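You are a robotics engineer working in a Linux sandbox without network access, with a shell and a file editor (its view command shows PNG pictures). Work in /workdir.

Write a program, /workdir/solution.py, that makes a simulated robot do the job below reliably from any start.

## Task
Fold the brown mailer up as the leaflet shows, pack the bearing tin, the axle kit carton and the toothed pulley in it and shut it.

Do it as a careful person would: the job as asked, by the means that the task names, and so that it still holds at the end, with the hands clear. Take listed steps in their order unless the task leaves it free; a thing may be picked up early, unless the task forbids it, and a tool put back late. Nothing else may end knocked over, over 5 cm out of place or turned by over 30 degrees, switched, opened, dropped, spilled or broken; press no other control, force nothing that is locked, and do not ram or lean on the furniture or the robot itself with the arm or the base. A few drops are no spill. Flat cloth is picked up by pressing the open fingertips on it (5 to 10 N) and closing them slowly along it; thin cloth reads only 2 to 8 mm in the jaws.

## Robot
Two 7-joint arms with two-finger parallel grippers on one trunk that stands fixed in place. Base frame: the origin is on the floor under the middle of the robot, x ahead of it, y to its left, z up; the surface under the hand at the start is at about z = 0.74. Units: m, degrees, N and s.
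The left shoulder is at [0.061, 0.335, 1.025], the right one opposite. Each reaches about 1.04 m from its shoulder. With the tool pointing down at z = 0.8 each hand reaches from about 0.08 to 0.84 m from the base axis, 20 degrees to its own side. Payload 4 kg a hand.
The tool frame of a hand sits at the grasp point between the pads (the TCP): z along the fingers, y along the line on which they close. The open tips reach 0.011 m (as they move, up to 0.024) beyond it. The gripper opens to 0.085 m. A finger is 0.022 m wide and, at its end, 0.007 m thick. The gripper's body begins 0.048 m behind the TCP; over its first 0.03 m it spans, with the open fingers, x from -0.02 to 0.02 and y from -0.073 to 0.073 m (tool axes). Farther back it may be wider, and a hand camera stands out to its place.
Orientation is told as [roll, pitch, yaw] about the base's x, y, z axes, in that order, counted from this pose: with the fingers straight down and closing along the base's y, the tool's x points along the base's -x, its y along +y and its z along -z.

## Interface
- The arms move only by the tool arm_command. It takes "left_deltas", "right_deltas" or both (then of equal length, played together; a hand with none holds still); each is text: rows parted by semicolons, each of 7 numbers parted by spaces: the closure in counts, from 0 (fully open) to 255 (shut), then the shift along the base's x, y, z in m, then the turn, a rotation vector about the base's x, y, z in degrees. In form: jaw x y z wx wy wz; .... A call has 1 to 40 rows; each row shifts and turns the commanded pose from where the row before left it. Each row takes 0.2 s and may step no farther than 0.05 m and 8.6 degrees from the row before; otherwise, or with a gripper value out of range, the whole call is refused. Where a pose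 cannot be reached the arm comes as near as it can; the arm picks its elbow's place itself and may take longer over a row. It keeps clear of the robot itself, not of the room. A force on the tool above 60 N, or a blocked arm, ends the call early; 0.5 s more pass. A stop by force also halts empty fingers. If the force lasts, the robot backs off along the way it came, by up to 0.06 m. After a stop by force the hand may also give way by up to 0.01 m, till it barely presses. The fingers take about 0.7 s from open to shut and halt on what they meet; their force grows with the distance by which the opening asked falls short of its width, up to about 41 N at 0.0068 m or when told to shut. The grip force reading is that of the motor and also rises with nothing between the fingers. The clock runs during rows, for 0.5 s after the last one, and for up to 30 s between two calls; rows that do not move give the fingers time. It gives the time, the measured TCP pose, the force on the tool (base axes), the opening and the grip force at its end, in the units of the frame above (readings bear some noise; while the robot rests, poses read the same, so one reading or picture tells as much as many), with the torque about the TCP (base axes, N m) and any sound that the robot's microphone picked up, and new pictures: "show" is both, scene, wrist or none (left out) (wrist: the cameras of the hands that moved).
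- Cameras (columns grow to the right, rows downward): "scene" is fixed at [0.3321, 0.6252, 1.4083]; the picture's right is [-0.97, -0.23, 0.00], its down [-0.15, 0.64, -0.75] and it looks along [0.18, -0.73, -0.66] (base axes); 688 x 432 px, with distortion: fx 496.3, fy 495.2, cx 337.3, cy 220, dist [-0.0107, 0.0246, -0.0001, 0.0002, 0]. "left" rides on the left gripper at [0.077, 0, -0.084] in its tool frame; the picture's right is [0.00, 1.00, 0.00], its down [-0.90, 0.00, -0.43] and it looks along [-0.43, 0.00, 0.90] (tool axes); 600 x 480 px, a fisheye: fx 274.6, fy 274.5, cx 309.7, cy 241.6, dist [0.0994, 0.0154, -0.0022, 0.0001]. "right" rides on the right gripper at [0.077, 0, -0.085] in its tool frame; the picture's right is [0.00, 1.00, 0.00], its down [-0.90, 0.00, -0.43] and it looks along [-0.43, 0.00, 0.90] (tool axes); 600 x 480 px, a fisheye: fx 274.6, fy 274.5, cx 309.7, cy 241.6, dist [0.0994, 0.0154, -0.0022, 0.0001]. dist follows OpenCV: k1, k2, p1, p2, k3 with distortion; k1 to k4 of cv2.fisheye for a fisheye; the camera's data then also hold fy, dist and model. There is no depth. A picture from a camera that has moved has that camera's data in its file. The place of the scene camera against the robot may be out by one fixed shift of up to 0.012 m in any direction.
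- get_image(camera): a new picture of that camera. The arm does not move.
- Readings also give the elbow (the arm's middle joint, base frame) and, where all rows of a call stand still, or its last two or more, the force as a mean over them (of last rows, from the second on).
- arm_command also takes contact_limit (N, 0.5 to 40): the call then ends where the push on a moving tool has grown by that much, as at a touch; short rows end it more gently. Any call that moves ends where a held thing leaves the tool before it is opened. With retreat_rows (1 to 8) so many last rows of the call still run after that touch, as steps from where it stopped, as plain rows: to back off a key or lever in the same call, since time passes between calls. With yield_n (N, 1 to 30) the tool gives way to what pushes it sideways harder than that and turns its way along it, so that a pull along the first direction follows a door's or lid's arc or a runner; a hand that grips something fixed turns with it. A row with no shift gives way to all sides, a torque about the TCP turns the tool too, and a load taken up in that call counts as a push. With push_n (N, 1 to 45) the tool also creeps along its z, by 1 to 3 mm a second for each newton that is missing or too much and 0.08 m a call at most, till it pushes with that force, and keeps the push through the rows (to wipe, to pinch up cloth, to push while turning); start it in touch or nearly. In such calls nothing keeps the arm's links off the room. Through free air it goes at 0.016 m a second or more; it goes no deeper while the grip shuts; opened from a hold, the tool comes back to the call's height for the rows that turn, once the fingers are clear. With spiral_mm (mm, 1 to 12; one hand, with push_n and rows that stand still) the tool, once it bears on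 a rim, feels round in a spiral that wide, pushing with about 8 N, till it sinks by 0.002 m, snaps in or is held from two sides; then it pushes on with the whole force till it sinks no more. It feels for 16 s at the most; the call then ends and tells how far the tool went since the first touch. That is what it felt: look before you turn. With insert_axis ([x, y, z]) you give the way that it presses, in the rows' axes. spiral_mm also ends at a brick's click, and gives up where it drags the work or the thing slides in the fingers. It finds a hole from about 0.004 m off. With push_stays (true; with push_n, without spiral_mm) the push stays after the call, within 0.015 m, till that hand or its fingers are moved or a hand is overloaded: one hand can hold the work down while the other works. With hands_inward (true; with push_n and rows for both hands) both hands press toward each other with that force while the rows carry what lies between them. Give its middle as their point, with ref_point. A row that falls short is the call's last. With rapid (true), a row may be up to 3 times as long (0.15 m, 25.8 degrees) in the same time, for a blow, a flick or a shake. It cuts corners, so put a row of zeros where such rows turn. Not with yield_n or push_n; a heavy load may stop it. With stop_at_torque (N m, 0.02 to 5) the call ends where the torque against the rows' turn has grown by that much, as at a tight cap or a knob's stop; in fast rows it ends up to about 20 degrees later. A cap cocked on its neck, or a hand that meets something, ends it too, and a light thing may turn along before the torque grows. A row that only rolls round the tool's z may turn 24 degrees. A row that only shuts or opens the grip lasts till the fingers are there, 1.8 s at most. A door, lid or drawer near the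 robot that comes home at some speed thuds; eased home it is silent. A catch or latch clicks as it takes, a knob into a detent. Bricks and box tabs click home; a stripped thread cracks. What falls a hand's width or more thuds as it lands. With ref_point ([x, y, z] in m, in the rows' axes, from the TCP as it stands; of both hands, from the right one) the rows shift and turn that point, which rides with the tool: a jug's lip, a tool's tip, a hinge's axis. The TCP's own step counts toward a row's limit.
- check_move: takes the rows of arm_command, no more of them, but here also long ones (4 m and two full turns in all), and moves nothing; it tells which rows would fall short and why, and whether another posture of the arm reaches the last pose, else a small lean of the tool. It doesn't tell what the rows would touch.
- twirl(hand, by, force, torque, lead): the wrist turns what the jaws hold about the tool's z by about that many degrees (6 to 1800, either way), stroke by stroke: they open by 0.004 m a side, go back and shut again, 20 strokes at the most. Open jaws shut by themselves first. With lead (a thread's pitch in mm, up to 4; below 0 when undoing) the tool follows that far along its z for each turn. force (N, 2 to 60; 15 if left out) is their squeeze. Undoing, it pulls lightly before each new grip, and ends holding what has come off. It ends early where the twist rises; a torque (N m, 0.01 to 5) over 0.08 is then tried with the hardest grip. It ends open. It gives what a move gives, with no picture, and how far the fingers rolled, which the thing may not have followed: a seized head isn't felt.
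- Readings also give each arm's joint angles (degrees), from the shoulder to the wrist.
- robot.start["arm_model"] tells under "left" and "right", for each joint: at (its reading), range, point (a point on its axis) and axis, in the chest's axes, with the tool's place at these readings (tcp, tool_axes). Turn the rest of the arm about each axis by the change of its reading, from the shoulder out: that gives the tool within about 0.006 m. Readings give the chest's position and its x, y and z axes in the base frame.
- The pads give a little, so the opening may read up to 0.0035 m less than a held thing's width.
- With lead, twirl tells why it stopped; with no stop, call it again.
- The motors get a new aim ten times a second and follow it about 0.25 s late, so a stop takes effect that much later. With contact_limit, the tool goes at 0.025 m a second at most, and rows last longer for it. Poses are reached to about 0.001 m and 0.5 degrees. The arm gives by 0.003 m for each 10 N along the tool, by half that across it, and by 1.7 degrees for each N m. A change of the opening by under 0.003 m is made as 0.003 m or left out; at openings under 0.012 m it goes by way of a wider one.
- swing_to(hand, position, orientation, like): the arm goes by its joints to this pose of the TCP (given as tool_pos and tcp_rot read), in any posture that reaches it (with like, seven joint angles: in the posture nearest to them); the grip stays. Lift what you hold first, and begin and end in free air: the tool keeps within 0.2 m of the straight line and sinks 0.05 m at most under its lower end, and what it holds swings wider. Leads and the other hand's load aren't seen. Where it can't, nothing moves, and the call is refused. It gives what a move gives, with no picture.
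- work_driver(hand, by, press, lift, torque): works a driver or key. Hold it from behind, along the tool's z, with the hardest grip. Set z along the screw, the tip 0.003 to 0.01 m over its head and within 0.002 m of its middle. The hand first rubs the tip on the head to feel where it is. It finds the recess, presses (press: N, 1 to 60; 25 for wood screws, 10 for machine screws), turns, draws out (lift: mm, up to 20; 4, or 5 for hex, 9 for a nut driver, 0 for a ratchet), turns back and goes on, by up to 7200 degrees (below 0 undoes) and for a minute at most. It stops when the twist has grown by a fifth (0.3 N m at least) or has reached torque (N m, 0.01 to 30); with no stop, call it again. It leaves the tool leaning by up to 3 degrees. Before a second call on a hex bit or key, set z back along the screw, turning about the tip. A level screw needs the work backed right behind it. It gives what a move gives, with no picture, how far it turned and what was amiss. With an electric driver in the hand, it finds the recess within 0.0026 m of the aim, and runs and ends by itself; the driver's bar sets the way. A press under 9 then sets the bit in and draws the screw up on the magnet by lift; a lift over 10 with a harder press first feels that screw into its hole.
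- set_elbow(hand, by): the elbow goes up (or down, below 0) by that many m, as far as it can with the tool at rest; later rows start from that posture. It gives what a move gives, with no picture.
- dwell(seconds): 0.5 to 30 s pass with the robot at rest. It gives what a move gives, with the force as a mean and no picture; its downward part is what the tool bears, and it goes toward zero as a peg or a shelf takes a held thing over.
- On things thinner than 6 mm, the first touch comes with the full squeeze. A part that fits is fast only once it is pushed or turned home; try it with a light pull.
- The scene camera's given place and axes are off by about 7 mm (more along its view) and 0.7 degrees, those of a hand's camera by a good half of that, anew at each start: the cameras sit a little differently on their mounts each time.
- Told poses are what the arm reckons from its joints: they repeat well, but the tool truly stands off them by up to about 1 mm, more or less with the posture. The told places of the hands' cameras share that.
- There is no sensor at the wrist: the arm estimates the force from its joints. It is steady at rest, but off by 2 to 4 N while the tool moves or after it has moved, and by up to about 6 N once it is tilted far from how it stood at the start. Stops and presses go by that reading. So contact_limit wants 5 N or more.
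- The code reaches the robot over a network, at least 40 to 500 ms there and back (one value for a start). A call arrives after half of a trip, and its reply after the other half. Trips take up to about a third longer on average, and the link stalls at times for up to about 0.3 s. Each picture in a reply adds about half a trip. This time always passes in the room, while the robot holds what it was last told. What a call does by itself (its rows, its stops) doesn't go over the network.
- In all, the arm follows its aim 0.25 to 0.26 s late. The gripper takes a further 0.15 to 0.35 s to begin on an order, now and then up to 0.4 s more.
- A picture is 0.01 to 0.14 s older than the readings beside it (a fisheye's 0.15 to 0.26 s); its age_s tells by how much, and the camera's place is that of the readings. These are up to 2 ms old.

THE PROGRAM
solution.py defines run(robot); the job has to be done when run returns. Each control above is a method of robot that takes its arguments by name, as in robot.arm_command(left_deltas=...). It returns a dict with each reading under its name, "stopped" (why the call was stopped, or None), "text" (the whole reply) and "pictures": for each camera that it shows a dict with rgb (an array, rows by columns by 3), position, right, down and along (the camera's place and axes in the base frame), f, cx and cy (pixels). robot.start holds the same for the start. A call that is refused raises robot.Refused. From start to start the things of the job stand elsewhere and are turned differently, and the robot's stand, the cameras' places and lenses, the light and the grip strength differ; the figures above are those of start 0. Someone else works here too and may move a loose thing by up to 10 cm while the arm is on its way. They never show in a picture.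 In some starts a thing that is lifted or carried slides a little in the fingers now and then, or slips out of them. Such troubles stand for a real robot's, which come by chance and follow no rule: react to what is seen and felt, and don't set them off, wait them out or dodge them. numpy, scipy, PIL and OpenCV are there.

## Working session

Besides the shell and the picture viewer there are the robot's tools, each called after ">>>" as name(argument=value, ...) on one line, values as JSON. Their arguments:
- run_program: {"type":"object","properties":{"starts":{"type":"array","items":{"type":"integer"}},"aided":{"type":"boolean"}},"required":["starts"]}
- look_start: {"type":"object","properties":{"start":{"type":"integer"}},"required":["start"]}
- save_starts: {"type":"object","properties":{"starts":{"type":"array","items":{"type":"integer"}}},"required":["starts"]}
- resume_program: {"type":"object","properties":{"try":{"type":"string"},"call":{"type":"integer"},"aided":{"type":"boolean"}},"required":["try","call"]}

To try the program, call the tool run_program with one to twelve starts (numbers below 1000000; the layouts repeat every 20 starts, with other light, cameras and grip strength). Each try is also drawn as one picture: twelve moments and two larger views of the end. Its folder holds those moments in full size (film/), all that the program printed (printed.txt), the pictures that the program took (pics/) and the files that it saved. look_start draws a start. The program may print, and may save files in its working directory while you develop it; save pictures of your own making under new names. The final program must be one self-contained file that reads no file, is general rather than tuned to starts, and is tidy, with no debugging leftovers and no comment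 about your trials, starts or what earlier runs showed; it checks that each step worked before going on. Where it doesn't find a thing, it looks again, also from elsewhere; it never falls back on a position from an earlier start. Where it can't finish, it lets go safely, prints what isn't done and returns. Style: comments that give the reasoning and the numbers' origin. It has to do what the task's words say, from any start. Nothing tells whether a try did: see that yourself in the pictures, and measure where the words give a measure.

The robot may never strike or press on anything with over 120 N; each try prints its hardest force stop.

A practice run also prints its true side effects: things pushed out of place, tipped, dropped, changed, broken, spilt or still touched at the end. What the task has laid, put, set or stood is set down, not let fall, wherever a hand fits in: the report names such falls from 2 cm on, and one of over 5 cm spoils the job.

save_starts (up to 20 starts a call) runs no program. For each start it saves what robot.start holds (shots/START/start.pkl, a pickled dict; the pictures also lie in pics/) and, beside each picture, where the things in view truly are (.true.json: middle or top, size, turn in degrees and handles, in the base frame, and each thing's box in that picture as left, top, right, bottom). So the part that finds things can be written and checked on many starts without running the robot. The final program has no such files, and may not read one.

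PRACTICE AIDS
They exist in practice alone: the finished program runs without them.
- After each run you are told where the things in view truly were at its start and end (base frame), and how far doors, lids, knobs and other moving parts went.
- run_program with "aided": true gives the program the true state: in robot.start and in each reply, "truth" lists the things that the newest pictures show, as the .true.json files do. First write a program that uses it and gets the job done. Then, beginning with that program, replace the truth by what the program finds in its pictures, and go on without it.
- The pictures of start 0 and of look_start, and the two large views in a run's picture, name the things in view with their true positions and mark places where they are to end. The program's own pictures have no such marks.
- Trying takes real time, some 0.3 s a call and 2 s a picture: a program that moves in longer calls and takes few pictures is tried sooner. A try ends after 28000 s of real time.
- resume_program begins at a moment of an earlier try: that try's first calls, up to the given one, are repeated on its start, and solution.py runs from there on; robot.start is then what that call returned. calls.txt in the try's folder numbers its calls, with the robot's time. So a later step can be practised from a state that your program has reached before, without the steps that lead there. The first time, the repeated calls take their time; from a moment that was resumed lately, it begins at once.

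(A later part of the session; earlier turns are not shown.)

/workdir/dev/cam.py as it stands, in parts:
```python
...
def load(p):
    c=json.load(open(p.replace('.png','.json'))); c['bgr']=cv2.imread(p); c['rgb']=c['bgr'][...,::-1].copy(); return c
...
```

```bash
cd /workdir; ls dev runs
```

```text
dev:
cam.py
clear.py
e1.py
e2.py
e3.py
e4.py
e5.py
e6.py
e7.py
e8.py
e9.py
geo.py
geom.py
grip.py
job.py
leaf.py
lib0.py
lib1.py
mk.sh
moves.py
outl.py
sheet.py
t1.py
t2.py
t3.py
top.py
v

runs:
002_start10
003_start10
004_start10
005_start10
006_start10
007_start10
008_start1
009_start1
010_start1
011_start18
012_start18
013_start10
014_start10
015_start10
016_start10
017_start10
018_start10
019_start10
020_start10
021_start10
```

```bash
cd /workdir/dev; cat lib0.py geom.py moves.py job.py mk.sh
```

```text
import numpy as np
from scipy.spatial.transform import Rotation as Rot
np.set_printoptions(precision=4,suppress=True,linewidth=200)
R0=np.diag([-1.,1,-1])
HANDS=('left','right')
def rpy2R(r): return Rot.from_euler('xyz',r,degrees=True).as_matrix()@R0
def R2rpy(R): return Rot.from_matrix(R@R0).as_euler('xyz',degrees=True)
def rot(ax,deg):
    ax=np.array(ax,float); return Rot.from_rotvec(ax/np.linalg.norm(ax)*np.radians(deg)).as_matrix()
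class Rig:
    def __init__(s,robot):
        s.robot=robot; s.last=robot.start if 'left_tool_pos' in robot.start else robot.dwell(seconds=0.5); s.cmd={}; s.jaw={}
        for h in HANDS:
            s.sync(h); s.jaw[h]=int(np.clip(round(255*(1-s.last[h+'_finger_gap']/0.085)),0,255))
        s.T={}
        s.upd(robot.start)
        if 'brown mailer' not in s.T:
            for c in ('scene','left','right'): s.upd(robot.get_image(camera=c))
    def upd(s,r):
        for t in r.get('truth',[]) or []: s.T[t['name'].replace('brown mailer ','')]=t
    def pose(s,h): return np.array(s.last[h+'_tool_pos']),rpy2R(s.last[h+'_tcp_rot'])
    def sync(s,h): s.cmd[h]=s.pose(h)
    def play(s,rows,**kw):
        n=max(len(v) for v in rows.values())
        for a in range(0,n,40):
            args={}
            for h,v in rows.items():
                out=[]
                for i in range(a,min(n,a+40)):
                    p,R,j=v[min(i,len(v)-1)]
                    p0,Rp=s.cmd[h]
                    d=p-p0; w=np.degrees(Rot.from_matrix(R@Rp.T).as_rotvec())
                    out.append('%d %.5f %.5f %.5f %.3f %.3f %.3f'%(j,*d,*w))
                    s.cmd[h]=(p,R); s.jaw[h]=j
                args[h+'_deltas']=';'.join(out)
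            k=dict(kw)
            if a+40<n: k.pop('show',None)
            s.last=s.robot.arm_command(**args,**k); s.upd(s.last)
            extra=[l for l in s.last['text'].split('\n') if not l.startswith(('time_s','left_','right_','chest','left joints allow','right joints allow','stopped in row'))]
            if extra: print('  >>',extra)
            far=[h for h in rows if np.linalg.norm(s.pose(h)[0]-s.cmd[h][0])>0.02]
            if far and not s.last['stopped']:
                print('FAR',far,[s.last[h+'_joint angles'] for h in HANDS],[s.last[h+'_elbow'] for h in HANDS],[s.last[h+'_tool_pos'] for h in HANDS]); raise SystemExit
            if s.last['stopped']:
                print('  stopped:',s.last['stopped'][:90])
                for h in rows: s.sync(h)
                if 'left the tool' in s.last['stopped']:
                    import re
                    k0=a+int(re.search(r'row (\d+)',s.last['stopped']).group(1))-1
                    rest={}
                    for h,v in rows.items():
                        v=v[min(k0,len(v)-1):]; rest[h]=s.path(h,[v[0]])+v[1:]
                    return s.play(rest,**kw)
                break
        return s.last
    def path(s,h,wps,step=0.03,ang=7.0):
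        p0,Rp=s.cmd[h]; j0=s.jaw[h]; out=[]
        for w in wps:
            p,R=np.array(w[0],float),w[1]; j=w[2] if len(w)>2 and w[2] is not None else j0
            st=w[3] if len(w)>3 else step
            rv=Rot.from_matrix(R@Rp.T).as_rotvec()
            n=int(max(1,np.ceil(np.linalg.norm(p-p0)/st-1e-6),np.ceil(np.degrees(np.linalg.norm(rv))/ang)))
            for i in range(1,n+1): out.append((p0+(p-p0)*i/n,Rot.from_rotvec(rv*i/n).as_matrix()@Rp,j))
            p0,Rp,j0=p,R,j
        return out
    def go(s,step=0.03,left=None,right=None,**kw):
        rows={h:s.path(h,w,step) for h,w in (('left',left),('right',right)) if w}
        return s.play(rows,**kw)
    def rep(s,tag=''):
        o=tag+' t=%.1f'%s.last['time_s']
        for h in HANDS:
            p,R=s.pose(h); e=(p-s.cmd[h][0])*1000; ea=np.degrees(Rot.from_matrix(R@s.cmd[h][1].T).magnitude())
            o+=' | %s e=[%.1f %.1f %.1f] %.1fd F=%s g=%.4f'%(h[0],*e,ea,s.last[h+'_wrist_force'],s.last[h+'_finger_gap'])
        print(o)
    def angles(s,tag='',cams=('scene',)):
        seen={}
        for c in cams:
            r=s.robot.get_image(camera=c); s.upd(r)
            for t in r.get('truth',[]): seen[t['name'].replace('brown mailer ','')]=t
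        ab=lambda k:''.join(w[0] for w in k.split()).upper() if ' ' in k else k
        m=seen.get('brown mailer')
        print(tag,' '.join('%s=%.0f'%(ab(k),t['now']) for k,t in sorted(seen.items()) if 'now' in t and abs(t['now'])>0.6), '| M',(m['centre'],m['yaw'],m['tilt']) if m else None)
        return seen
import numpy as np
from scipy.spatial.transform import Rotation as Rot
np.set_printoptions(precision=2,suppress=True,linewidth=200)
U,V,Z=np.eye(3)
def sd(a): return np.sin(np.radians(a))
def cd(a): return np.cos(np.radians(a))
def unit(a): a=np.array(a,float); return a/np.linalg.norm(a)
def rot(ax,deg): return Rot.from_rotvec(unit(ax)*np.radians(deg)).as_matrix()
def aim(up,cam):
    """tool axes: wrist toward up, camera as near as may be toward cam"""
    z=-unit(up); x=unit(cam-z*(z@cam)); return np.stack([x,np.cross(z,x),z],1)
def reach(gap): return 11+np.sqrt(57.2**2-(37.6-(85-gap)/2)**2)-43.1-0.9*(1-gap/85)
def jaw(gap): return int(np.clip(round(255*(1-gap/85.2)),0,255))
SIDE={1:'right',-1:'left'}; END={1:'back',-1:'front'}
def make_panels():
    P={'base':(None,None,None,[(-88.3,-56.5),(88.3,-56.5),(88.3,56.5),(-88.3,56.5)])}
    for e in (1,-1):
        P[END[e]+' wall']=('base',(0,e*56.5),e*V,[(-85,e*56.5),(85,e*56.5),(85,e*125.6),(-85,e*125.6)])
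    P['lid']=('back wall',(0,125.6),V,[(-77,125.6),(77,125.6),(77,235.1),(-77,235.1)])
    tuck=[(72.5,235.1)]+[(52.5+20*cd(a),277.5+20*sd(a)) for a in (0,30,60,90)]
    P['tuck flap']=('lid',(0,235.1),V,tuck+[(-u,v) for u,v in tuck[::-1]])
    for s in (1,-1):
        n=SIDE[s]+' '
        def add(name,parent,u,pts): P[n+name]=(parent,(s*u,0),s*U,[(s*a,b) for a,b in pts])
        for e in (1,-1):
            add(END[e]+' ear',END[e]+' wall',85,[(a,e*b) for a,b in [(85,59.5),(133,59.5),(136,63),(136,107),(111,121.5),(85,122.5)]])
        add('outer wall','base',88.3,[(88.3,-57.5),(157.3,-57.5),(157.3,57.5),(88.3,57.5)])
        add('wall top',n+'outer wall',157.3,[(157.3,-53.5),(164,-53.5),(164,53.5),(157.3,53.5)])
        half=[(164,53.5),(230,50.5),(230,38),(233,37),(233,21),(230,20)]
        add('inner wall',n+'wall top',164,half+[(a,-b) for a,b in half[::-1]])
        add('lid wing','lid',77,[(77,127),(95,133),(112,148),(137,177),(137,209),(77,230)])
    return P
PANELS=make_panels()
def place(name,ang):
    """(R,t) that takes a point of the flat blank to where it is with these crease angles"""
    parent,hinge,out,_=PANELS[name]
    if parent is None: return np.eye(3),np.zeros(3)
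    Rp,tp=place(parent,ang); H=np.array([*hinge,1.5]); R=rot(np.cross(out,Z),ang.get(name,0))
    return Rp@R,Rp@(H-R@H)+tp
from geom import *
def on_face(point,n,R,gap=0):
    return np.array(point,float)+n*(11*abs(R[:,0]@n)+(7+gap/2)*abs(R[:,1]@n)),R,gap
def shift(pose,d,gap=None): return pose[0]+d,pose[1],pose[2] if gap is None else gap
def drawn(pose,d,gap=None): return shift(pose,-d*pose[1][:,2],gap)
def press_pose(uv,up,cam,gap,w=3): return on_face([*uv,w],Z,aim(up,cam),gap)
def lift_pose(hinge,out,L,cam,a,dr=0,dw=0,gap=36,press=5.5,deep=12):
    lam=np.interp(a,[0,10],[8,20]); t=out*sd(lam)+Z*cd(lam); m=Z*sd(lam)-out*cd(lam)
    d=out*cd(a)+Z*sd(a); n=out*sd(a)-Z*cd(a); H=np.array([*hinge,1.5])
    if a<70: P=H+(L-np.interp(a,[20,45],[press,0])+dr)*d+1.5*n-t*np.interp(a,[30,70],[0,deep])
    else: P=H+(L-deep+dr)*d+1.5*n
    return P+m*gap/2+Z*dw,aim(t,cam),gap
def ear_grip(s,e,wall,ear,gap=0,off=0):
    R,t=place('%s %s ear'%(SIDE[s],END[e]),{END[e]+' wall':wall,'%s %s ear'%(SIDE[s],END[e]):ear})
    i=26 if e>0 else 16
    up=s*U*cd(i)+e*V*sd(i)
    return R@np.array([s*104,e*(96 if e>0 else 101),1.5+off])+t,R@aim(up,e*V),gap
def ear_angle(wall): return np.interp(wall,[0,88,110,146],[80,0,-5,-25])
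def wall_press(s,e,wall,off=0):
    R,t=place(END[e]+' wall',{END[e]+' wall':wall})
    return on_face(R@np.array([s*25,e*114,-off])+t,-R@Z,aim(Z+s*U*0.2+e*V*0.2,-s*U))
def ear_push(s,e,ear,wall=80,off=0,r=24):
    R,t=place('%s %s ear'%(SIDE[s],END[e]),{END[e]+' wall':wall,'%s %s ear'%(SIDE[s],END[e]):ear})
    K=[-10,20,45,65,90,130,170]
    out=np.interp(ear,K,[62,62,58,48,34,15,0] if e>0 else [20,20,20,20,20,12,0])
    mid=np.interp(ear,K,[-14,-8,3,10,14,17,20] if e>0 else [-24,-20,-10,-4,2,7,9])
    A=aim(Z+s*U*np.tan(np.radians(out))-e*V*np.tan(np.radians(mid))/cd(out),-V)
    rho=np.interp(ear,[45,90],[41,36])
    return on_face(R@np.array([s*(85+rho),e*(56.5+r),-off])+t,-R@Z,A)
def flap_hold(s): return press_pose((-s*195,0),Z-0.45*s*U,s*U,85)
def side_angles(s,outer,bend):
    inner=np.interp(bend,[0,26,103,180],[0,13,13,90])
    return {SIDE[s]+' outer wall':outer,SIDE[s]+' wall top':bend-inner,SIDE[s]+' inner wall':inner}
def side_point(s,outer,bend,rho,off=0):
    R,t=place(SIDE[s]+' inner wall',side_angles(s,outer,bend)); return R@np.array([s*(164+rho),-6,-off])+t
def finger_at(point,lean,out,cam,gap,which):
    """inner (which=-1) or outer (+1) finger's pad edge at point"""
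    return point+which*(Z*sd(lean)-out*cd(lean))*gap/2,aim(out*sd(lean)+Z*cd(lean),cam),gap
def side_lift(s,a,dr=0,dw=0): return lift_pose((s*88.3,-6),s*U,141.7,-V,a,dr,dw)
def side_over(s,outer,bend,off=0): return finger_at(side_point(s,outer,bend,54,off),20,s*U,-V,36,1)
def fork1(s,outer,bend,off=0): return finger_at(side_point(s,outer,bend,np.interp(outer+bend,[100,180],[46,38]),off+np.interp(bend+outer,[50,100,180],[9,7,1])),np.interp(bend+outer,[40,100,140,180],[62,55,42,32]),s*U,-V,57,-1)
def fork2(s,lean,w,gap=57,u=92): return finger_at(np.array([s*u,-6,w]),lean,s*U,-V,gap,1)
def side_hold(s): return press_pose((-s*30,-4),Z-s*U*0.3-V*0.04,-s*U,0)
def nudge(k,e,wall,off=0):
    R,t=place(END[e]+' wall',{END[e]+' wall':wall})
    if e>0: return on_face(R@np.array([k*40,287,-off])+t,-R@Z,aim(Z+k*U*0.5+V*0.1,-V))
    return on_face(R@np.array([k*40,-116,-off])+t,-R@Z,aim(Z-V*0.4,-V))
class Job:
    def __init__(s,robot):
        s.g=Rig(robot); s.robot=robot; s.frame()
    def frame(s):
        m=s.g.T['brown mailer']; s.C=np.array(m['centre'][:2]+[0.74]); s.M=rot(Z,m['yaw'])
    def look(s,tag,cams=('scene','left','right'),frame=True):
        s.g.angles(tag,cams)
        if frame: s.frame()
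    def wp(s,pose):
        tip,R,gap=pose[:3]
        return (s.C+s.M@(tip-R[:,2]*reach(gap))/1000,s.M@R,jaw(gap))+((pose[3]/1000,) if len(pose)>3 else ())
    def at(s,h,meas=False):
        p,R=s.g.pose(h) if meas else s.g.cmd[h]; gap=85.2*(1-s.g.jaw[h]/255); R=s.M.T@R
        return s.M.T@(p-s.C)*1000+R[:,2]*reach(gap),R,gap
    def go(s,tag=None,left=None,right=None,step=0.03,**kw):
        r=s.g.go(left=left and [s.wp(p) for p in left],right=right and [s.wp(p) for p in right],step=step,**kw)
        if tag: s.g.rep(tag)
        return r
    def roll(s,h,R):
        """poses that bring the hand round, the way its wrist allows, to the heading of R"""
        tip,Rc,gap=s.at(h)
        def yaw(R):
            R=s.M@R; z=R[:,2]; ax=np.cross(z,-Z)
            if np.linalg.norm(ax)>1e-6: R=rot(ax,np.degrees(np.arccos(-z[2])))@R
            a=R2rpy(R)[2]; return (a-360 if a>45 else a) if h=='right' else (a+360 if a<-45 else a)
        a,b=yaw(Rc),yaw(R)
        return [(tip,s.M.T@rpy2R([0,0,x]),gap) for x in np.linspace(a,b,int(abs(b-a)//90)+2)[1:]] if abs(a-b)>100 else []
    def over(s,h,pose,w=130):
        """poses: up, round and across to above the pose"""
        c=s.at(h); up=shift(c,Z*max(0,w-c[0][2]))
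        return [up]+[(up[0],)+p[1:] for p in s.roll(h,pose[1])]+[shift(pose,Z*max(0,w-pose[0][2]))]
    def hold(s,h,pose,force=20):
        s.go(**{h:[shift(pose,17*Z),shift(pose,3*Z)+(7,)]})
        p,Rb=s.g.cmd[h]
        s.g.play({h:[(p,Rb,jaw(pose[2]))]*5},push_n=force,push_stays=True); s.g.sync(h); s.g.rep('hold')
    def engage(s,h,at,press=5.5):
        c=press+6.5
        s.go(**{h:[at(0,c,15),at(0,c,4)+(6,),at(0,c,-0.7)+(2.5,),at(0,c,-0.7),at(0,0,-0.7)+(3.1,),at(0,0,-0.7)]},tag='edge')
    def wall(s,e,wait):
        H=press_pose((-10,e*88),Z-0.35*U,U,40)
        at=lambda a,dr=0,dw=0:lift_pose((85,e*88),U,51,e*V,a,dr,dw)
        s.go(left=s.over('left',H),right=s.over('right',at(0,12)),step=0.04)
        s.hold('left',H); s.engage('right',at)
        s.go(right=[at(a) for a in (3,6,10,14,19,24,30,36,43,50,57,64,72,80,90)],tag='lifted'); s.look('',('right',),False)
        s.go(right=[ear_grip(1,e,0,88,36,12),ear_grip(1,e,0,80,36,4)]+[ear_grip(1,e,0,80)]*3,tag='grip')
        s.go(left=[shift(s.at('left'),60*Z),shift(s.at('left'),150*Z-150*U,0)])
        for rng in (range(5,91,5),range(95,131,5)):
            s.go(right=[ear_grip(1,e,w,ear_angle(w)) for w in rng],tag='raised'); s.look('',('left',),False)
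        s.go(left=[shift(wall_press(-1,e,130),110*Z-40*U+e*30*V),wall_press(-1,e,130,25),wall_press(-1,e,130,3)+(8,)],tag='near')
        for ws in ((130,133,136,139),(142,145),(148,151)):
            s.go(left=[wall_press(-1,e,w) for w in ws],right=[ear_grip(1,e,min(w,145),ear_angle(min(w,145))) for w in ws],tag='pressed'); s.look('',('left',),False)
        for i in range(wait): s.robot.dwell(seconds=30)
        s.look('held',('left',),False)
        ws=(145,140,135,130)
        s.go(left=[wall_press(-1,e,w) for w in ws]+[wall_press(-1,e,130,25),shift(wall_press(-1,e,130),110*Z-40*U+e*30*V),shift(wall_press(-1,e,130),130*Z-200*U+e*30*V)],right=[ear_grip(1,e,w,ear_angle(w)) for w in ws])
        s.go(right=[ear_grip(1,e,w,min(0,ear_angle(w))) for w in range(125,84,-5)],tag='back')
        s.go(right=[ear_grip(1,e,85,0,40)]*3+[drawn(ear_grip(1,e,85,0,40),70)])
        s.look('rest')
    def unhold(s,h,dz=40):
        s.go(**{h:[shift(s.at(h),dz*Z)]*2}); s.g.sync(h)
    def ears(s,sd_,top=168,wait=10):
        h,o=SIDE[sd_],SIDE[-sd_]
        H=press_pose((-sd_*160,0),Z-0.3*sd_*U,sd_*U,85)
        s.go(**{o:s.over(o,H)}); s.hold(o,H)
        for e in (1,-1):
            p=ear_push(sd_,e,-10,off=10)
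            s.go(**{h:[shift(s.at(h),0*Z)]+s.over(h,drawn(p,70),110)+[drawn(p,70),p]})
            s.go(**{h:[ear_push(sd_,e,a) for a in np.linspace(-10,top,24)]},tag='ear'); s.look('',(o,),False)
            s.robot.dwell(seconds=wait)
            s.go(**{h:[ear_push(sd_,e,a) for a in np.linspace(top,70,12)]+[drawn(ear_push(sd_,e,70),90)]}); s.look('rest',(h,),False)
        s.unhold(o,100); s.look('ears')
    def side(s,k):
        h,o=SIDE[k],SIDE[-k]; H=side_hold(k)
        at=lambda a,dr=0,dw=0:side_lift(k,a,dr,dw)
        s.go(**{o:s.over(o,H),h:s.over(h,at(0,12))}); s.hold(o,H); s.engage(h,at)
        for rng in ((1,2,4,6,9,12),(16,20,25,30,36,43),(50,57,64,72,80,90)):
            s.go(**{h:[at(a) for a in rng]},tag='lift'); s.look('',(h,),False)
        s.go(**{h:[at(a) for a in (82,74,66,58,50)]+[at(42,6),at(36,25),shift(at(36,25),k*70*U)]}); s.look('roof',(h,),False)
        s.go(**{h:[drawn(fork1(k,40,0),45)]*2+[fork1(k,40,0)]})
        for seq in (((40,2),(47,5),(54,8),(61,10),(68,12),(75,13),(82,14),(89,15)),((90,25),(90,35),(90,45),(90,55),(90,65)),((90,75),(90,83),(90,90))):
            s.go(**{h:[fork1(k,a,b) for a,b in seq]},tag='fork1'); s.look('',(h,),False)
        s.go(**{h:[fork2(k,l,w) for l,w in ((32,46),(24,44),(16,42),(8,39),(0,36))]},tag='fork2'); s.look('',(h,),False)
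        for g,w,u in ((42,33,92),(30,30,92),(20,30,91),(12,30,90),(0,30,85)):
            s.go(**{h:[fork2(k,0,w,g,u)]*3},tag='pinch%d'%g); s.look('',(h,),False)
        s.go(**{h:[fork2(k,0,30,36,103)]*3+[fork2(k,0,130,36,103)]}); s.unhold(o,120); s.look('done')
#!/bin/bash
# usage: mk.sh experiment.py
cd /workdir/dev; (grep -v '^def rot' lib0.py | grep -v 'ax=np.array(ax,float)'; cat geom.py; grep -v '^from geom' moves.py; cat job.py $1) > ../solution.py
```

```bash
cd /workdir/dev; cat clear.py cam.py sheet.py e7.py e8.py e9.py; tail -30 ../runs/020_start10/solution.py
```

```text
"""offline clearance checks: gripper (sampled) against panels, table and the other gripper"""
from geom import *
from functools import lru_cache
from scipy.spatial import cKDTree
def _prism(poly,x0,x1,step=4):
    pts=[]; poly=np.array(poly,float); xs=np.linspace(x0,x1,int((x1-x0)/step)+2)
    for a,b in zip(poly,np.roll(poly,-1,0)):
        for t in np.linspace(0,1,int(np.linalg.norm(b-a)/step)+2)[:-1]:
            q=a+(b-a)*t; pts+=[(x,q[0],q[1]) for x in xs]
    return np.array(pts)
@lru_cache(None)
def hand(gap):
    """points in tool axes from the tips' middle, by part"""
    c=gap/2; r=reach(gap); P={}
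    ko=np.interp(gap,[0,43,85],[68,75,93])+r; yo=np.interp(gap,[0,43,85],[60,64,73])
    def both(p): return np.vstack([p,p*[1,-1,1]])
    P['pad']=both(_prism([(c,0),(c+7,0),(c+7,37),(c,37)],-11,11,3))
    P['back']=both(_prism([(c+7,0.5),(c+12,8),(c+12,30),(c+7,30)],-9,9,3))
    P['foll']=both(_prism([(c+3,30),(c+12,30),(c+28,42),(c+28,49),(c+3,49)],-15,15))
    P['link']=both(np.vstack([_prism([(c+3,42),(c+14,42),(20,r+75),(6,r+75)],-19.5,19.5),_prism([(c+20,45),(c+30,43),(yo,ko),(yo-4,ko+12),(30,r+88)],-10,10)]))
    P['palm']=_prism([(-20,r+48),(20,r+48),(37,r+75),(-37,r+75)],-19.5,19.5)
    P['body']=np.array([(R*cd(a),R*sd(a),r+h) for h in range(75,330,8) for R in [38 if h<135 else 48] for a in range(0,360,12)])
    P['box']=_prism([(-22,r+75),(22,r+75),(22,r+115),(-22,r+115)],-58,-37,6)
    P['cam']=_prism([(-17,r+70),(17,r+70),(17,r+110),(-17,r+110)],60,97,5)
    P['mod']=_prism([(-55,r+130),(55,r+130),(55,r+165),(-55,r+165)],45,90,8)
    return {k:p*[1,1,-1] for k,p in P.items()}
def world(pose):
    tip,R,gap=pose[:3]; return {k:p@R.T+tip for k,p in hand(round(gap)).items()}
def polydist(q,poly):
    poly=np.array(poly,float); d=np.full(len(q),1e9); ins=np.zeros(len(q),bool)
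    for a,b in zip(poly,np.roll(poly,-1,0)):
        t=np.clip((q-a)@(b-a)/((b-a)@(b-a)),0,1); d=np.minimum(d,np.linalg.norm(q-a-t[:,None]*(b-a),axis=1))
        if a[1]!=b[1]: ins^=((a[1]>q[:,1])!=(b[1]>q[:,1]))&(q[:,0]<a[0]+(q[:,1]-a[1])*(b[0]-a[0])/(b[1]-a[1]))
    return np.where(ins,0,d)
def clearance(pose,ang,touch=(),other=None):
    """sorted (mm, part, thing); the pad's and back's distances to panels in touch are left out"""
    W=world(pose); out=[]
    names=list(W); allp=np.vstack([W[k] for k in names]); idx=np.concatenate([[i]*len(W[k]) for i,k in enumerate(names)])
    def add(d,thing):
        m=np.ones(len(d),bool) if thing not in touch else idx>1
        i=np.argmin(np.where(m,d,1e9)); out.append((round(float(d[i]),1),names[idx[i]],thing))
    add(allp[:,2],'table')
    for n,(_,_,_,poly) in PANELS.items():
        R,t=place(n,ang); q=(allp-t)@R
        add(np.hypot(polydist(q[:,:2],poly),q[:,2]-1.5)-1.5,n)
    if other is not None: add(cKDTree(np.vstack(list(world(other).values()))).query(allp)[0],'other')
    return sorted(out)
def wrist(pose,h,x0=450,y0=0):
    tip,R,gap=pose[:3]; w=tip-R[:,2]*(310+reach(gap))
    b=np.array([x0+w[1],y0-w[0],740+w[2]]); return round(np.linalg.norm(b-[61,335 if h=='left' else -335,1025])),b.round()
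def show(tag,pose,ang,touch=(),other=None,h=None,lim=12):
    print(tag,[c for c in clearance(pose,ang,touch,other) if c[0]<lim][:4],wrist(pose,h) if h else '')
import numpy as np, cv2, json
def project(c,P):
    P=np.asarray(P,float); d=P-np.array(c['position'])
    x,y,z=d@np.array(c['right']),d@np.array(c['down']),d@np.array(c['along'])
    k=c['dist']
    if c['model']=='fisheye':
        r=np.hypot(x,y)+1e-12; t=np.arctan2(r,z); t2=t*t
        s=t*(1+t2*(k[0]+t2*(k[1]+t2*(k[2]+t2*k[3]))))/r
        a,b=x*s,y*s
    else:
        a,b=x/z,y/z; r2=a*a+b*b; s=1+r2*(k[0]+r2*(k[1]+r2*k[4]))
        a,b=a*s+2*k[2]*a*b+k[3]*(r2+2*a*a), b*s+k[2]*(r2+2*b*b)+2*k[3]*a*b
    return np.stack([c['f']*a+c['cx'],c['fy']*b+c['cy']],-1)
def load(p):
    c=json.load(open(p.replace('.png','.json'))); c['bgr']=cv2.imread(p); c['rgb']=c['bgr'][...,::-1].copy(); return c
def rectify(c,o,ex,ey,nx,ny):
    X,Y=np.meshgrid(np.arange(nx),np.arange(ny))
    uv=project(c,np.array(o)+X[...,None]*np.array(ex)+Y[...,None]*np.array(ey)).astype(np.float32)
    return cv2.remap(c['bgr'],uv[...,0],uv[...,1],cv2.INTER_CUBIC)
import sys,cv2,numpy as np
out,cols,sc=sys.argv[1],int(sys.argv[2]),float(sys.argv[3])
ims=[]
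for p in sys.argv[4:]:
    a=cv2.imread(p); a=cv2.resize(a,(int(600*sc),int(a.shape[0]*600*sc/a.shape[1])),interpolation=cv2.INTER_AREA)
    b=np.zeros((int(480*sc),int(600*sc),3),np.uint8); b[:a.shape[0]]=a[:b.shape[0]]
    cv2.putText(b,p.split('/')[-1][:-4],(3,14),0,0.45,(0,255,255),1); ims.append(b)
while len(ims)%cols: ims.append(ims[0]*0)
cv2.imwrite(out,np.vstack([np.hstack(ims[i:i+cols]) for i in range(0,len(ims),cols)]))
def run(robot):
    J=Job(robot)
    J.wall(1,1); J.wall(-1,4)
def run(robot):
    J=Job(robot)
    J.ears(1); J.ears(-1)
def run(robot):
    J=Job(robot); J.side(1)
            s.go(**{h:[ear_push(sd_,e,a) for a in np.linspace(-10,top,24)]},tag='ear'); s.look('',(o,),False)
            s.robot.dwell(seconds=wait)
            s.go(**{h:[ear_push(sd_,e,a) for a in np.linspace(top,70,12)]+[drawn(ear_push(sd_,e,70),90)]}); s.look('rest',(h,),False)
        s.unhold(o,100); s.look('ears')
    def side(s,k):
        h,o=SIDE[k],SIDE[-k]; H=side_hold(k)
        at=lambda a,dr=0,dw=0:side_lift(k,a,dr,dw)
        s.go(**{o:s.over(o,H),h:s.over(h,at(0,12))}); s.hold(o,H); s.engage(h,at)
        for rng in ((1,2,4,6,9,12),(16,20,25,30,36,43),(50,57,64,72,80,90)):
            s.go(**{h:[at(a) for a in rng]},tag='lift'); s.look('',(h,),False)
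        s.go(**{h:[side_over(k,90,b) for b in range(0,81,8)]},tag='over'); s.look('',(h,),False)
        s.go(**{h:[side_over(k,90,b) for b in range(80,40,-10)]+[side_over(k,a,40) for a in (80,70,60,50,40)]+[side_over(k,40,40,30)]}); s.look('roof',(h,),False)
        s.go(**{h:[fork1(k,45,40,25)]*2})
        s.go(**{h:[fork1(k,a,b) for a,b in ((45,40),(55,44),(65,48),(75,52),(83,56),(90,60),(90,68),(90,75),(90,82),(90,90))]},tag='fork1'); s.look('',(h,),False)
        s.go(**{h:[fork2(k,l,w) for l,w in ((32,46),(24,44),(16,42),(8,39),(0,36))]},tag='fork2'); s.look('',(h,),False)
        for g,w,u in ((42,33,92),(30,30,92),(20,30,91),(12,30,90),(0,30,85)):
            s.go(**{h:[fork2(k,0,w,g,u)]*3},tag='pinch%d'%g); s.look('',(h,),False)
        s.go(**{h:[fork2(k,0,30,36,103)]*3+[fork2(k,0,130,36,103)]}); s.unhold(o,120); s.look('done')
def run(robot):
    J=Job(robot); s=J
    H=press_pose((-160,0),Z-0.3*U,U,85)
    s.go(left=s.over('left',H)); s.hold('left',H)
    for e in (-1,1):
        p=nudge(1,e,62,8)
        s.go(right=s.over('right',p,110 if e<0 else 280)+[p])
        s.go(right=[nudge(1,e,a) for a in np.linspace(62,93,10)],tag='push'); s.look('top',('left',),False)
        s.go(right=[nudge(1,e,a) for a in (90,85,80)]+[shift(nudge(1,e,80),50*Z)]); s.look('rest',('left',),False)
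    s.go(right=[shift(s.at('right'),200*U-100*V)])
    s.unhold('left',100); s.look('')
    J.side(1)
```

View /workdir/start0/pics/000_scene.png

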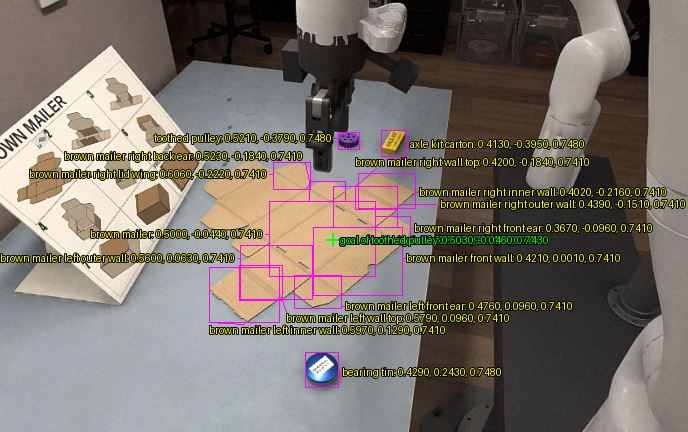

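View /workdir/runs/021_start10/film.png

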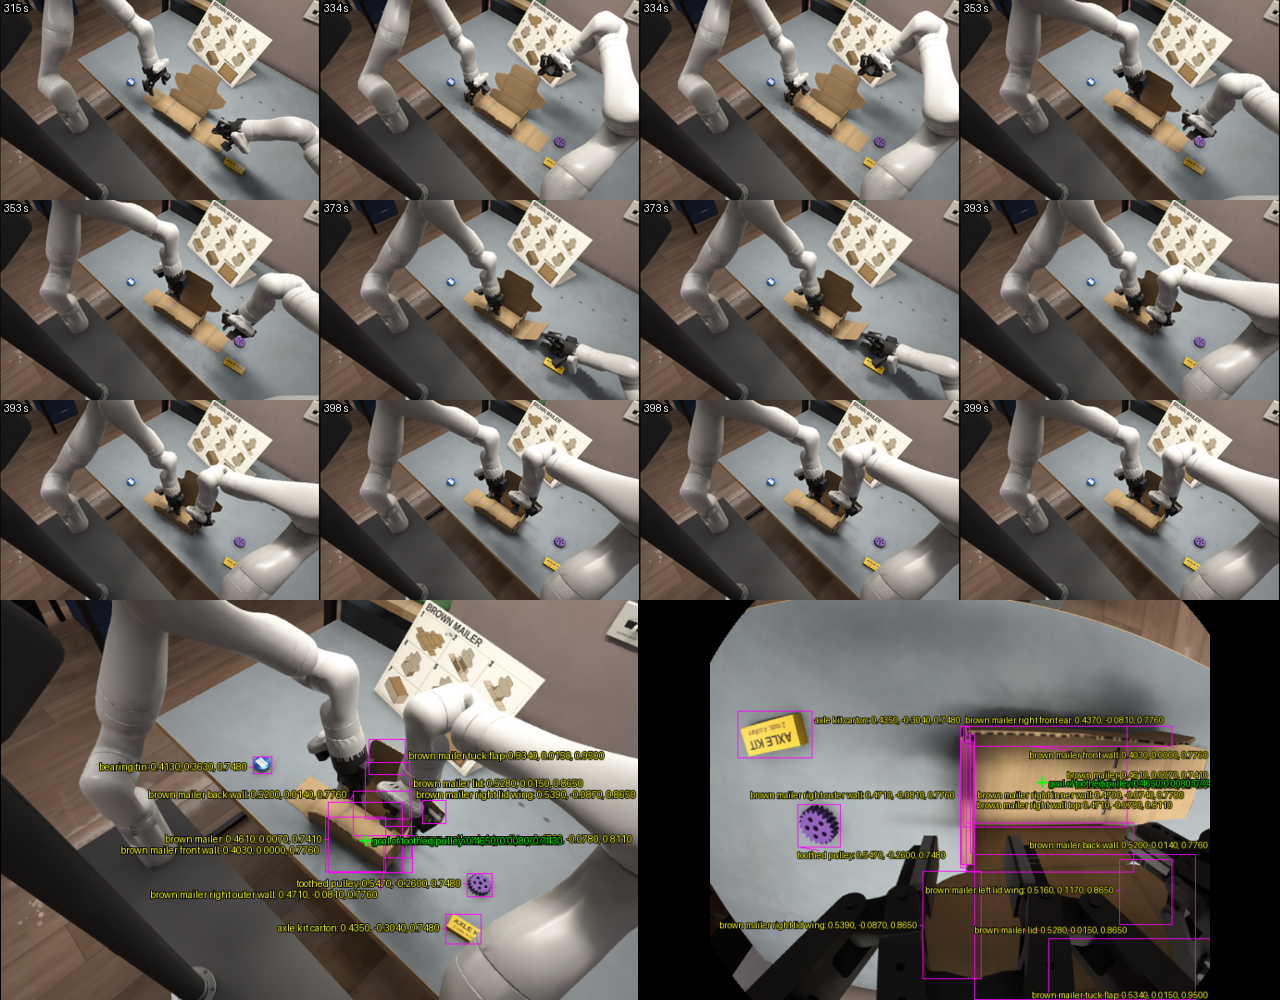

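```bash
cd /workdir; tail -4 runs/021_start10/calls.txt; tail -22 runs/021_start10/printed.txt | cut -c1-260; python3 -c "
import json
t=json.load(open('shots/10/pics/000_scene.true.json'))
t=t if isinstance(t,list) else t.get('truth',t)
for x in t: 
    if any(k in x['name'] for k in ('lid','tuck','tin','goal')) or x['name']=='brown mailer': print(x)
" | cut -c1-420
```

```text
127 398.0 s arm_command
128 398.3 s get_image
129 398.7 s get_image
130 399.1 s get_image
lift t=366.5 | l e=[0.2 -0.3 0.0] 0.1d F=[-4.2, 4.1, 19.6] g=0.0000 | r e=[0.1 -0.1 -0.2] 0.2d F=[0.5, -2.3, 1.2] g=0.0360
 BW=84 FW=87 LBE=-6 LFE=-8 lid=1 RBE=93 RFE=95 RIW=9 RWT=24 | M ([0.46, 0.009, 0.741], -84.0, 0)
roof BW=84 FW=87 LBE=-6 LFE=-8 LWT=-1 lid=1 RBE=93 RFE=95 RIW=2 | M ([0.46, 0.009, 0.741], -84.0, 0)
fork1 t=375.0 | l e=[0.6 -0.4 0.1] 0.2d F=[-3.9, 3.6, 19.4] g=0.0000 | r e=[-0.3 0.3 -0.1] 0.3d F=[-1.7, -1.0, -0.2] g=0.0568
 BW=84 FW=87 LBE=-6 LFE=-8 RBE=93 RFE=95 RIW=5 ROW=84 RWT=18 | M ([0.46, 0.009, 0.741], -84.0, 0)
fork1 t=377.2 | l e=[0.6 -0.4 0.1] 0.3d F=[-4.0, 4.0, 20.1] g=0.0000 | r e=[0.8 -0.2 -0.1] 0.2d F=[-2.6, -0.8, 3.0] g=0.0568
 BW=84 FW=87 LBE=-6 LFE=-8 RBE=93 RFE=95 RIW=13 ROW=91 RWT=47 | M ([0.46, 0.009, 0.741], -84.0, 0)
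fork1 t=379.0 | l e=[0.7 -0.5 0.1] 0.3d F=[-3.7, 3.6, 19.5] g=0.0000 | r e=[0.6 -0.2 1.1] 0.2d F=[-0.1, 1.6, 2.8] g=0.0572
 BW=84 FW=87 LBE=-6 LFE=-8 RBE=93 RFE=95 RIW=12 ROW=89 RWT=76 | M ([0.46, 0.009, 0.741], -84.0, 0)
fork2 t=381.9 | l e=[0.7 -0.6 0.1] 0.3d F=[-3.6, 3.6, 19.6] g=0.0000 | r e=[0.3 1.0 0.4] 0.2d F=[-0.2, 1.6, 0.2] g=0.0572
 BW=85 FW=87 LBE=-6 LFE=-8 RBE=92 RFE=95 RIW=33 ROW=90 RWT=93 | M ([0.46, 0.009, 0.741], -84.0, 0)
pinch42 t=384.2 | l e=[0.9 -0.8 0.1] 0.3d F=[-3.4, 3.2, 19.2] g=0.0000 | r e=[0.4 0.4 0.2] 0.2d F=[-0.2, 2.1, -1.7] g=0.0424
 BW=85 FW=86 LBE=-6 LFE=-8 RBE=89 RFE=91 RIW=43 ROW=89 RWT=95 | M ([0.46, 0.008, 0.741], -84.0, 0)
pinch30 t=386.0 | l e=[0.9 -0.8 0.1] 0.3d F=[-3.2, 3.1, 19.2] g=0.0000 | r e=[0.0 0.8 0.4] 0.3d F=[2.6, 2.3, -0.6] g=0.0308
 BW=86 FW=86 LBE=-6 LFE=-8 RBE=89 RFE=89 RIW=55 ROW=89 RWT=96 | M ([0.46, 0.008, 0.741], -84.0, 0)
pinch20 t=387.8 | l e=[1.0 -0.9 0.1] 0.3d F=[-3.1, 2.8, 19.0] g=0.0000 | r e=[-0.2 0.6 -0.6] 0.2d F=[-1.5, 1.5, -3.0] g=0.0224
 BW=86 FW=86 LBE=-6 LFE=-8 RBE=90 RFE=89 RIW=66 ROW=89 RWT=97 | M ([0.46, 0.008, 0.741], -84.0, 0)
pinch12 t=390.3 | l e=[1.7 -2.3 0.0] 0.4d F=[-2.5, 2.4, 20.1] g=0.0000 | r e=[0.9 0.1 1.0] 0.7d F=[0.1, 0.2, 0.2] g=0.0179
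 BW=85 FW=86 LBE=-6 LFE=-8 RBE=89 RFE=89 RIW=85 ROW=89 RWT=83 | M ([0.461, 0.007, 0.741], -84.0, 0)
pinch0 t=392.7 | l e=[1.7 -2.3 0.0] 0.5d F=[-2.5, 2.5, 20.0] g=0.0000 | r e=[0.9 -2.1 2.1] 0.4d F=[1.4, -3.2, 4.5] g=0.0092
 BW=85 FW=86 LBE=-6 LFE=-8 RBE=90 RFE=90 RIW=109 ROW=90 RWT=71 | M ([0.461, 0.007, 0.741], -84.0, 0)
done BW=85 FW=86 lid=1 RBE=90 RFE=90 RIW=101 ROW=90 RWT=79 | M ([0.461, 0.007, 0.741], -84.0, 0)Traceback (most recent call last):
  File "<string>", line 6, in <module>
    if any(k in x['name'] for k in ('lid','tuck','tin','goal')) or x['name']=='brown mailer': print(x)
       ~~~^^^^^^^^^^^^^^^^^^^^^^^^^^^^^^^^^^^^^^^^^^^^^^^^^^^^^
  File "<string>", line 6, in <genexpr>
    if any(k in x['name'] for k in ('lid','tuck','tin','goal')) or x['name']=='brown mailer': print(x)
                ~^^^^^^^^
TypeError: string indices must be integers, not 'str'
```

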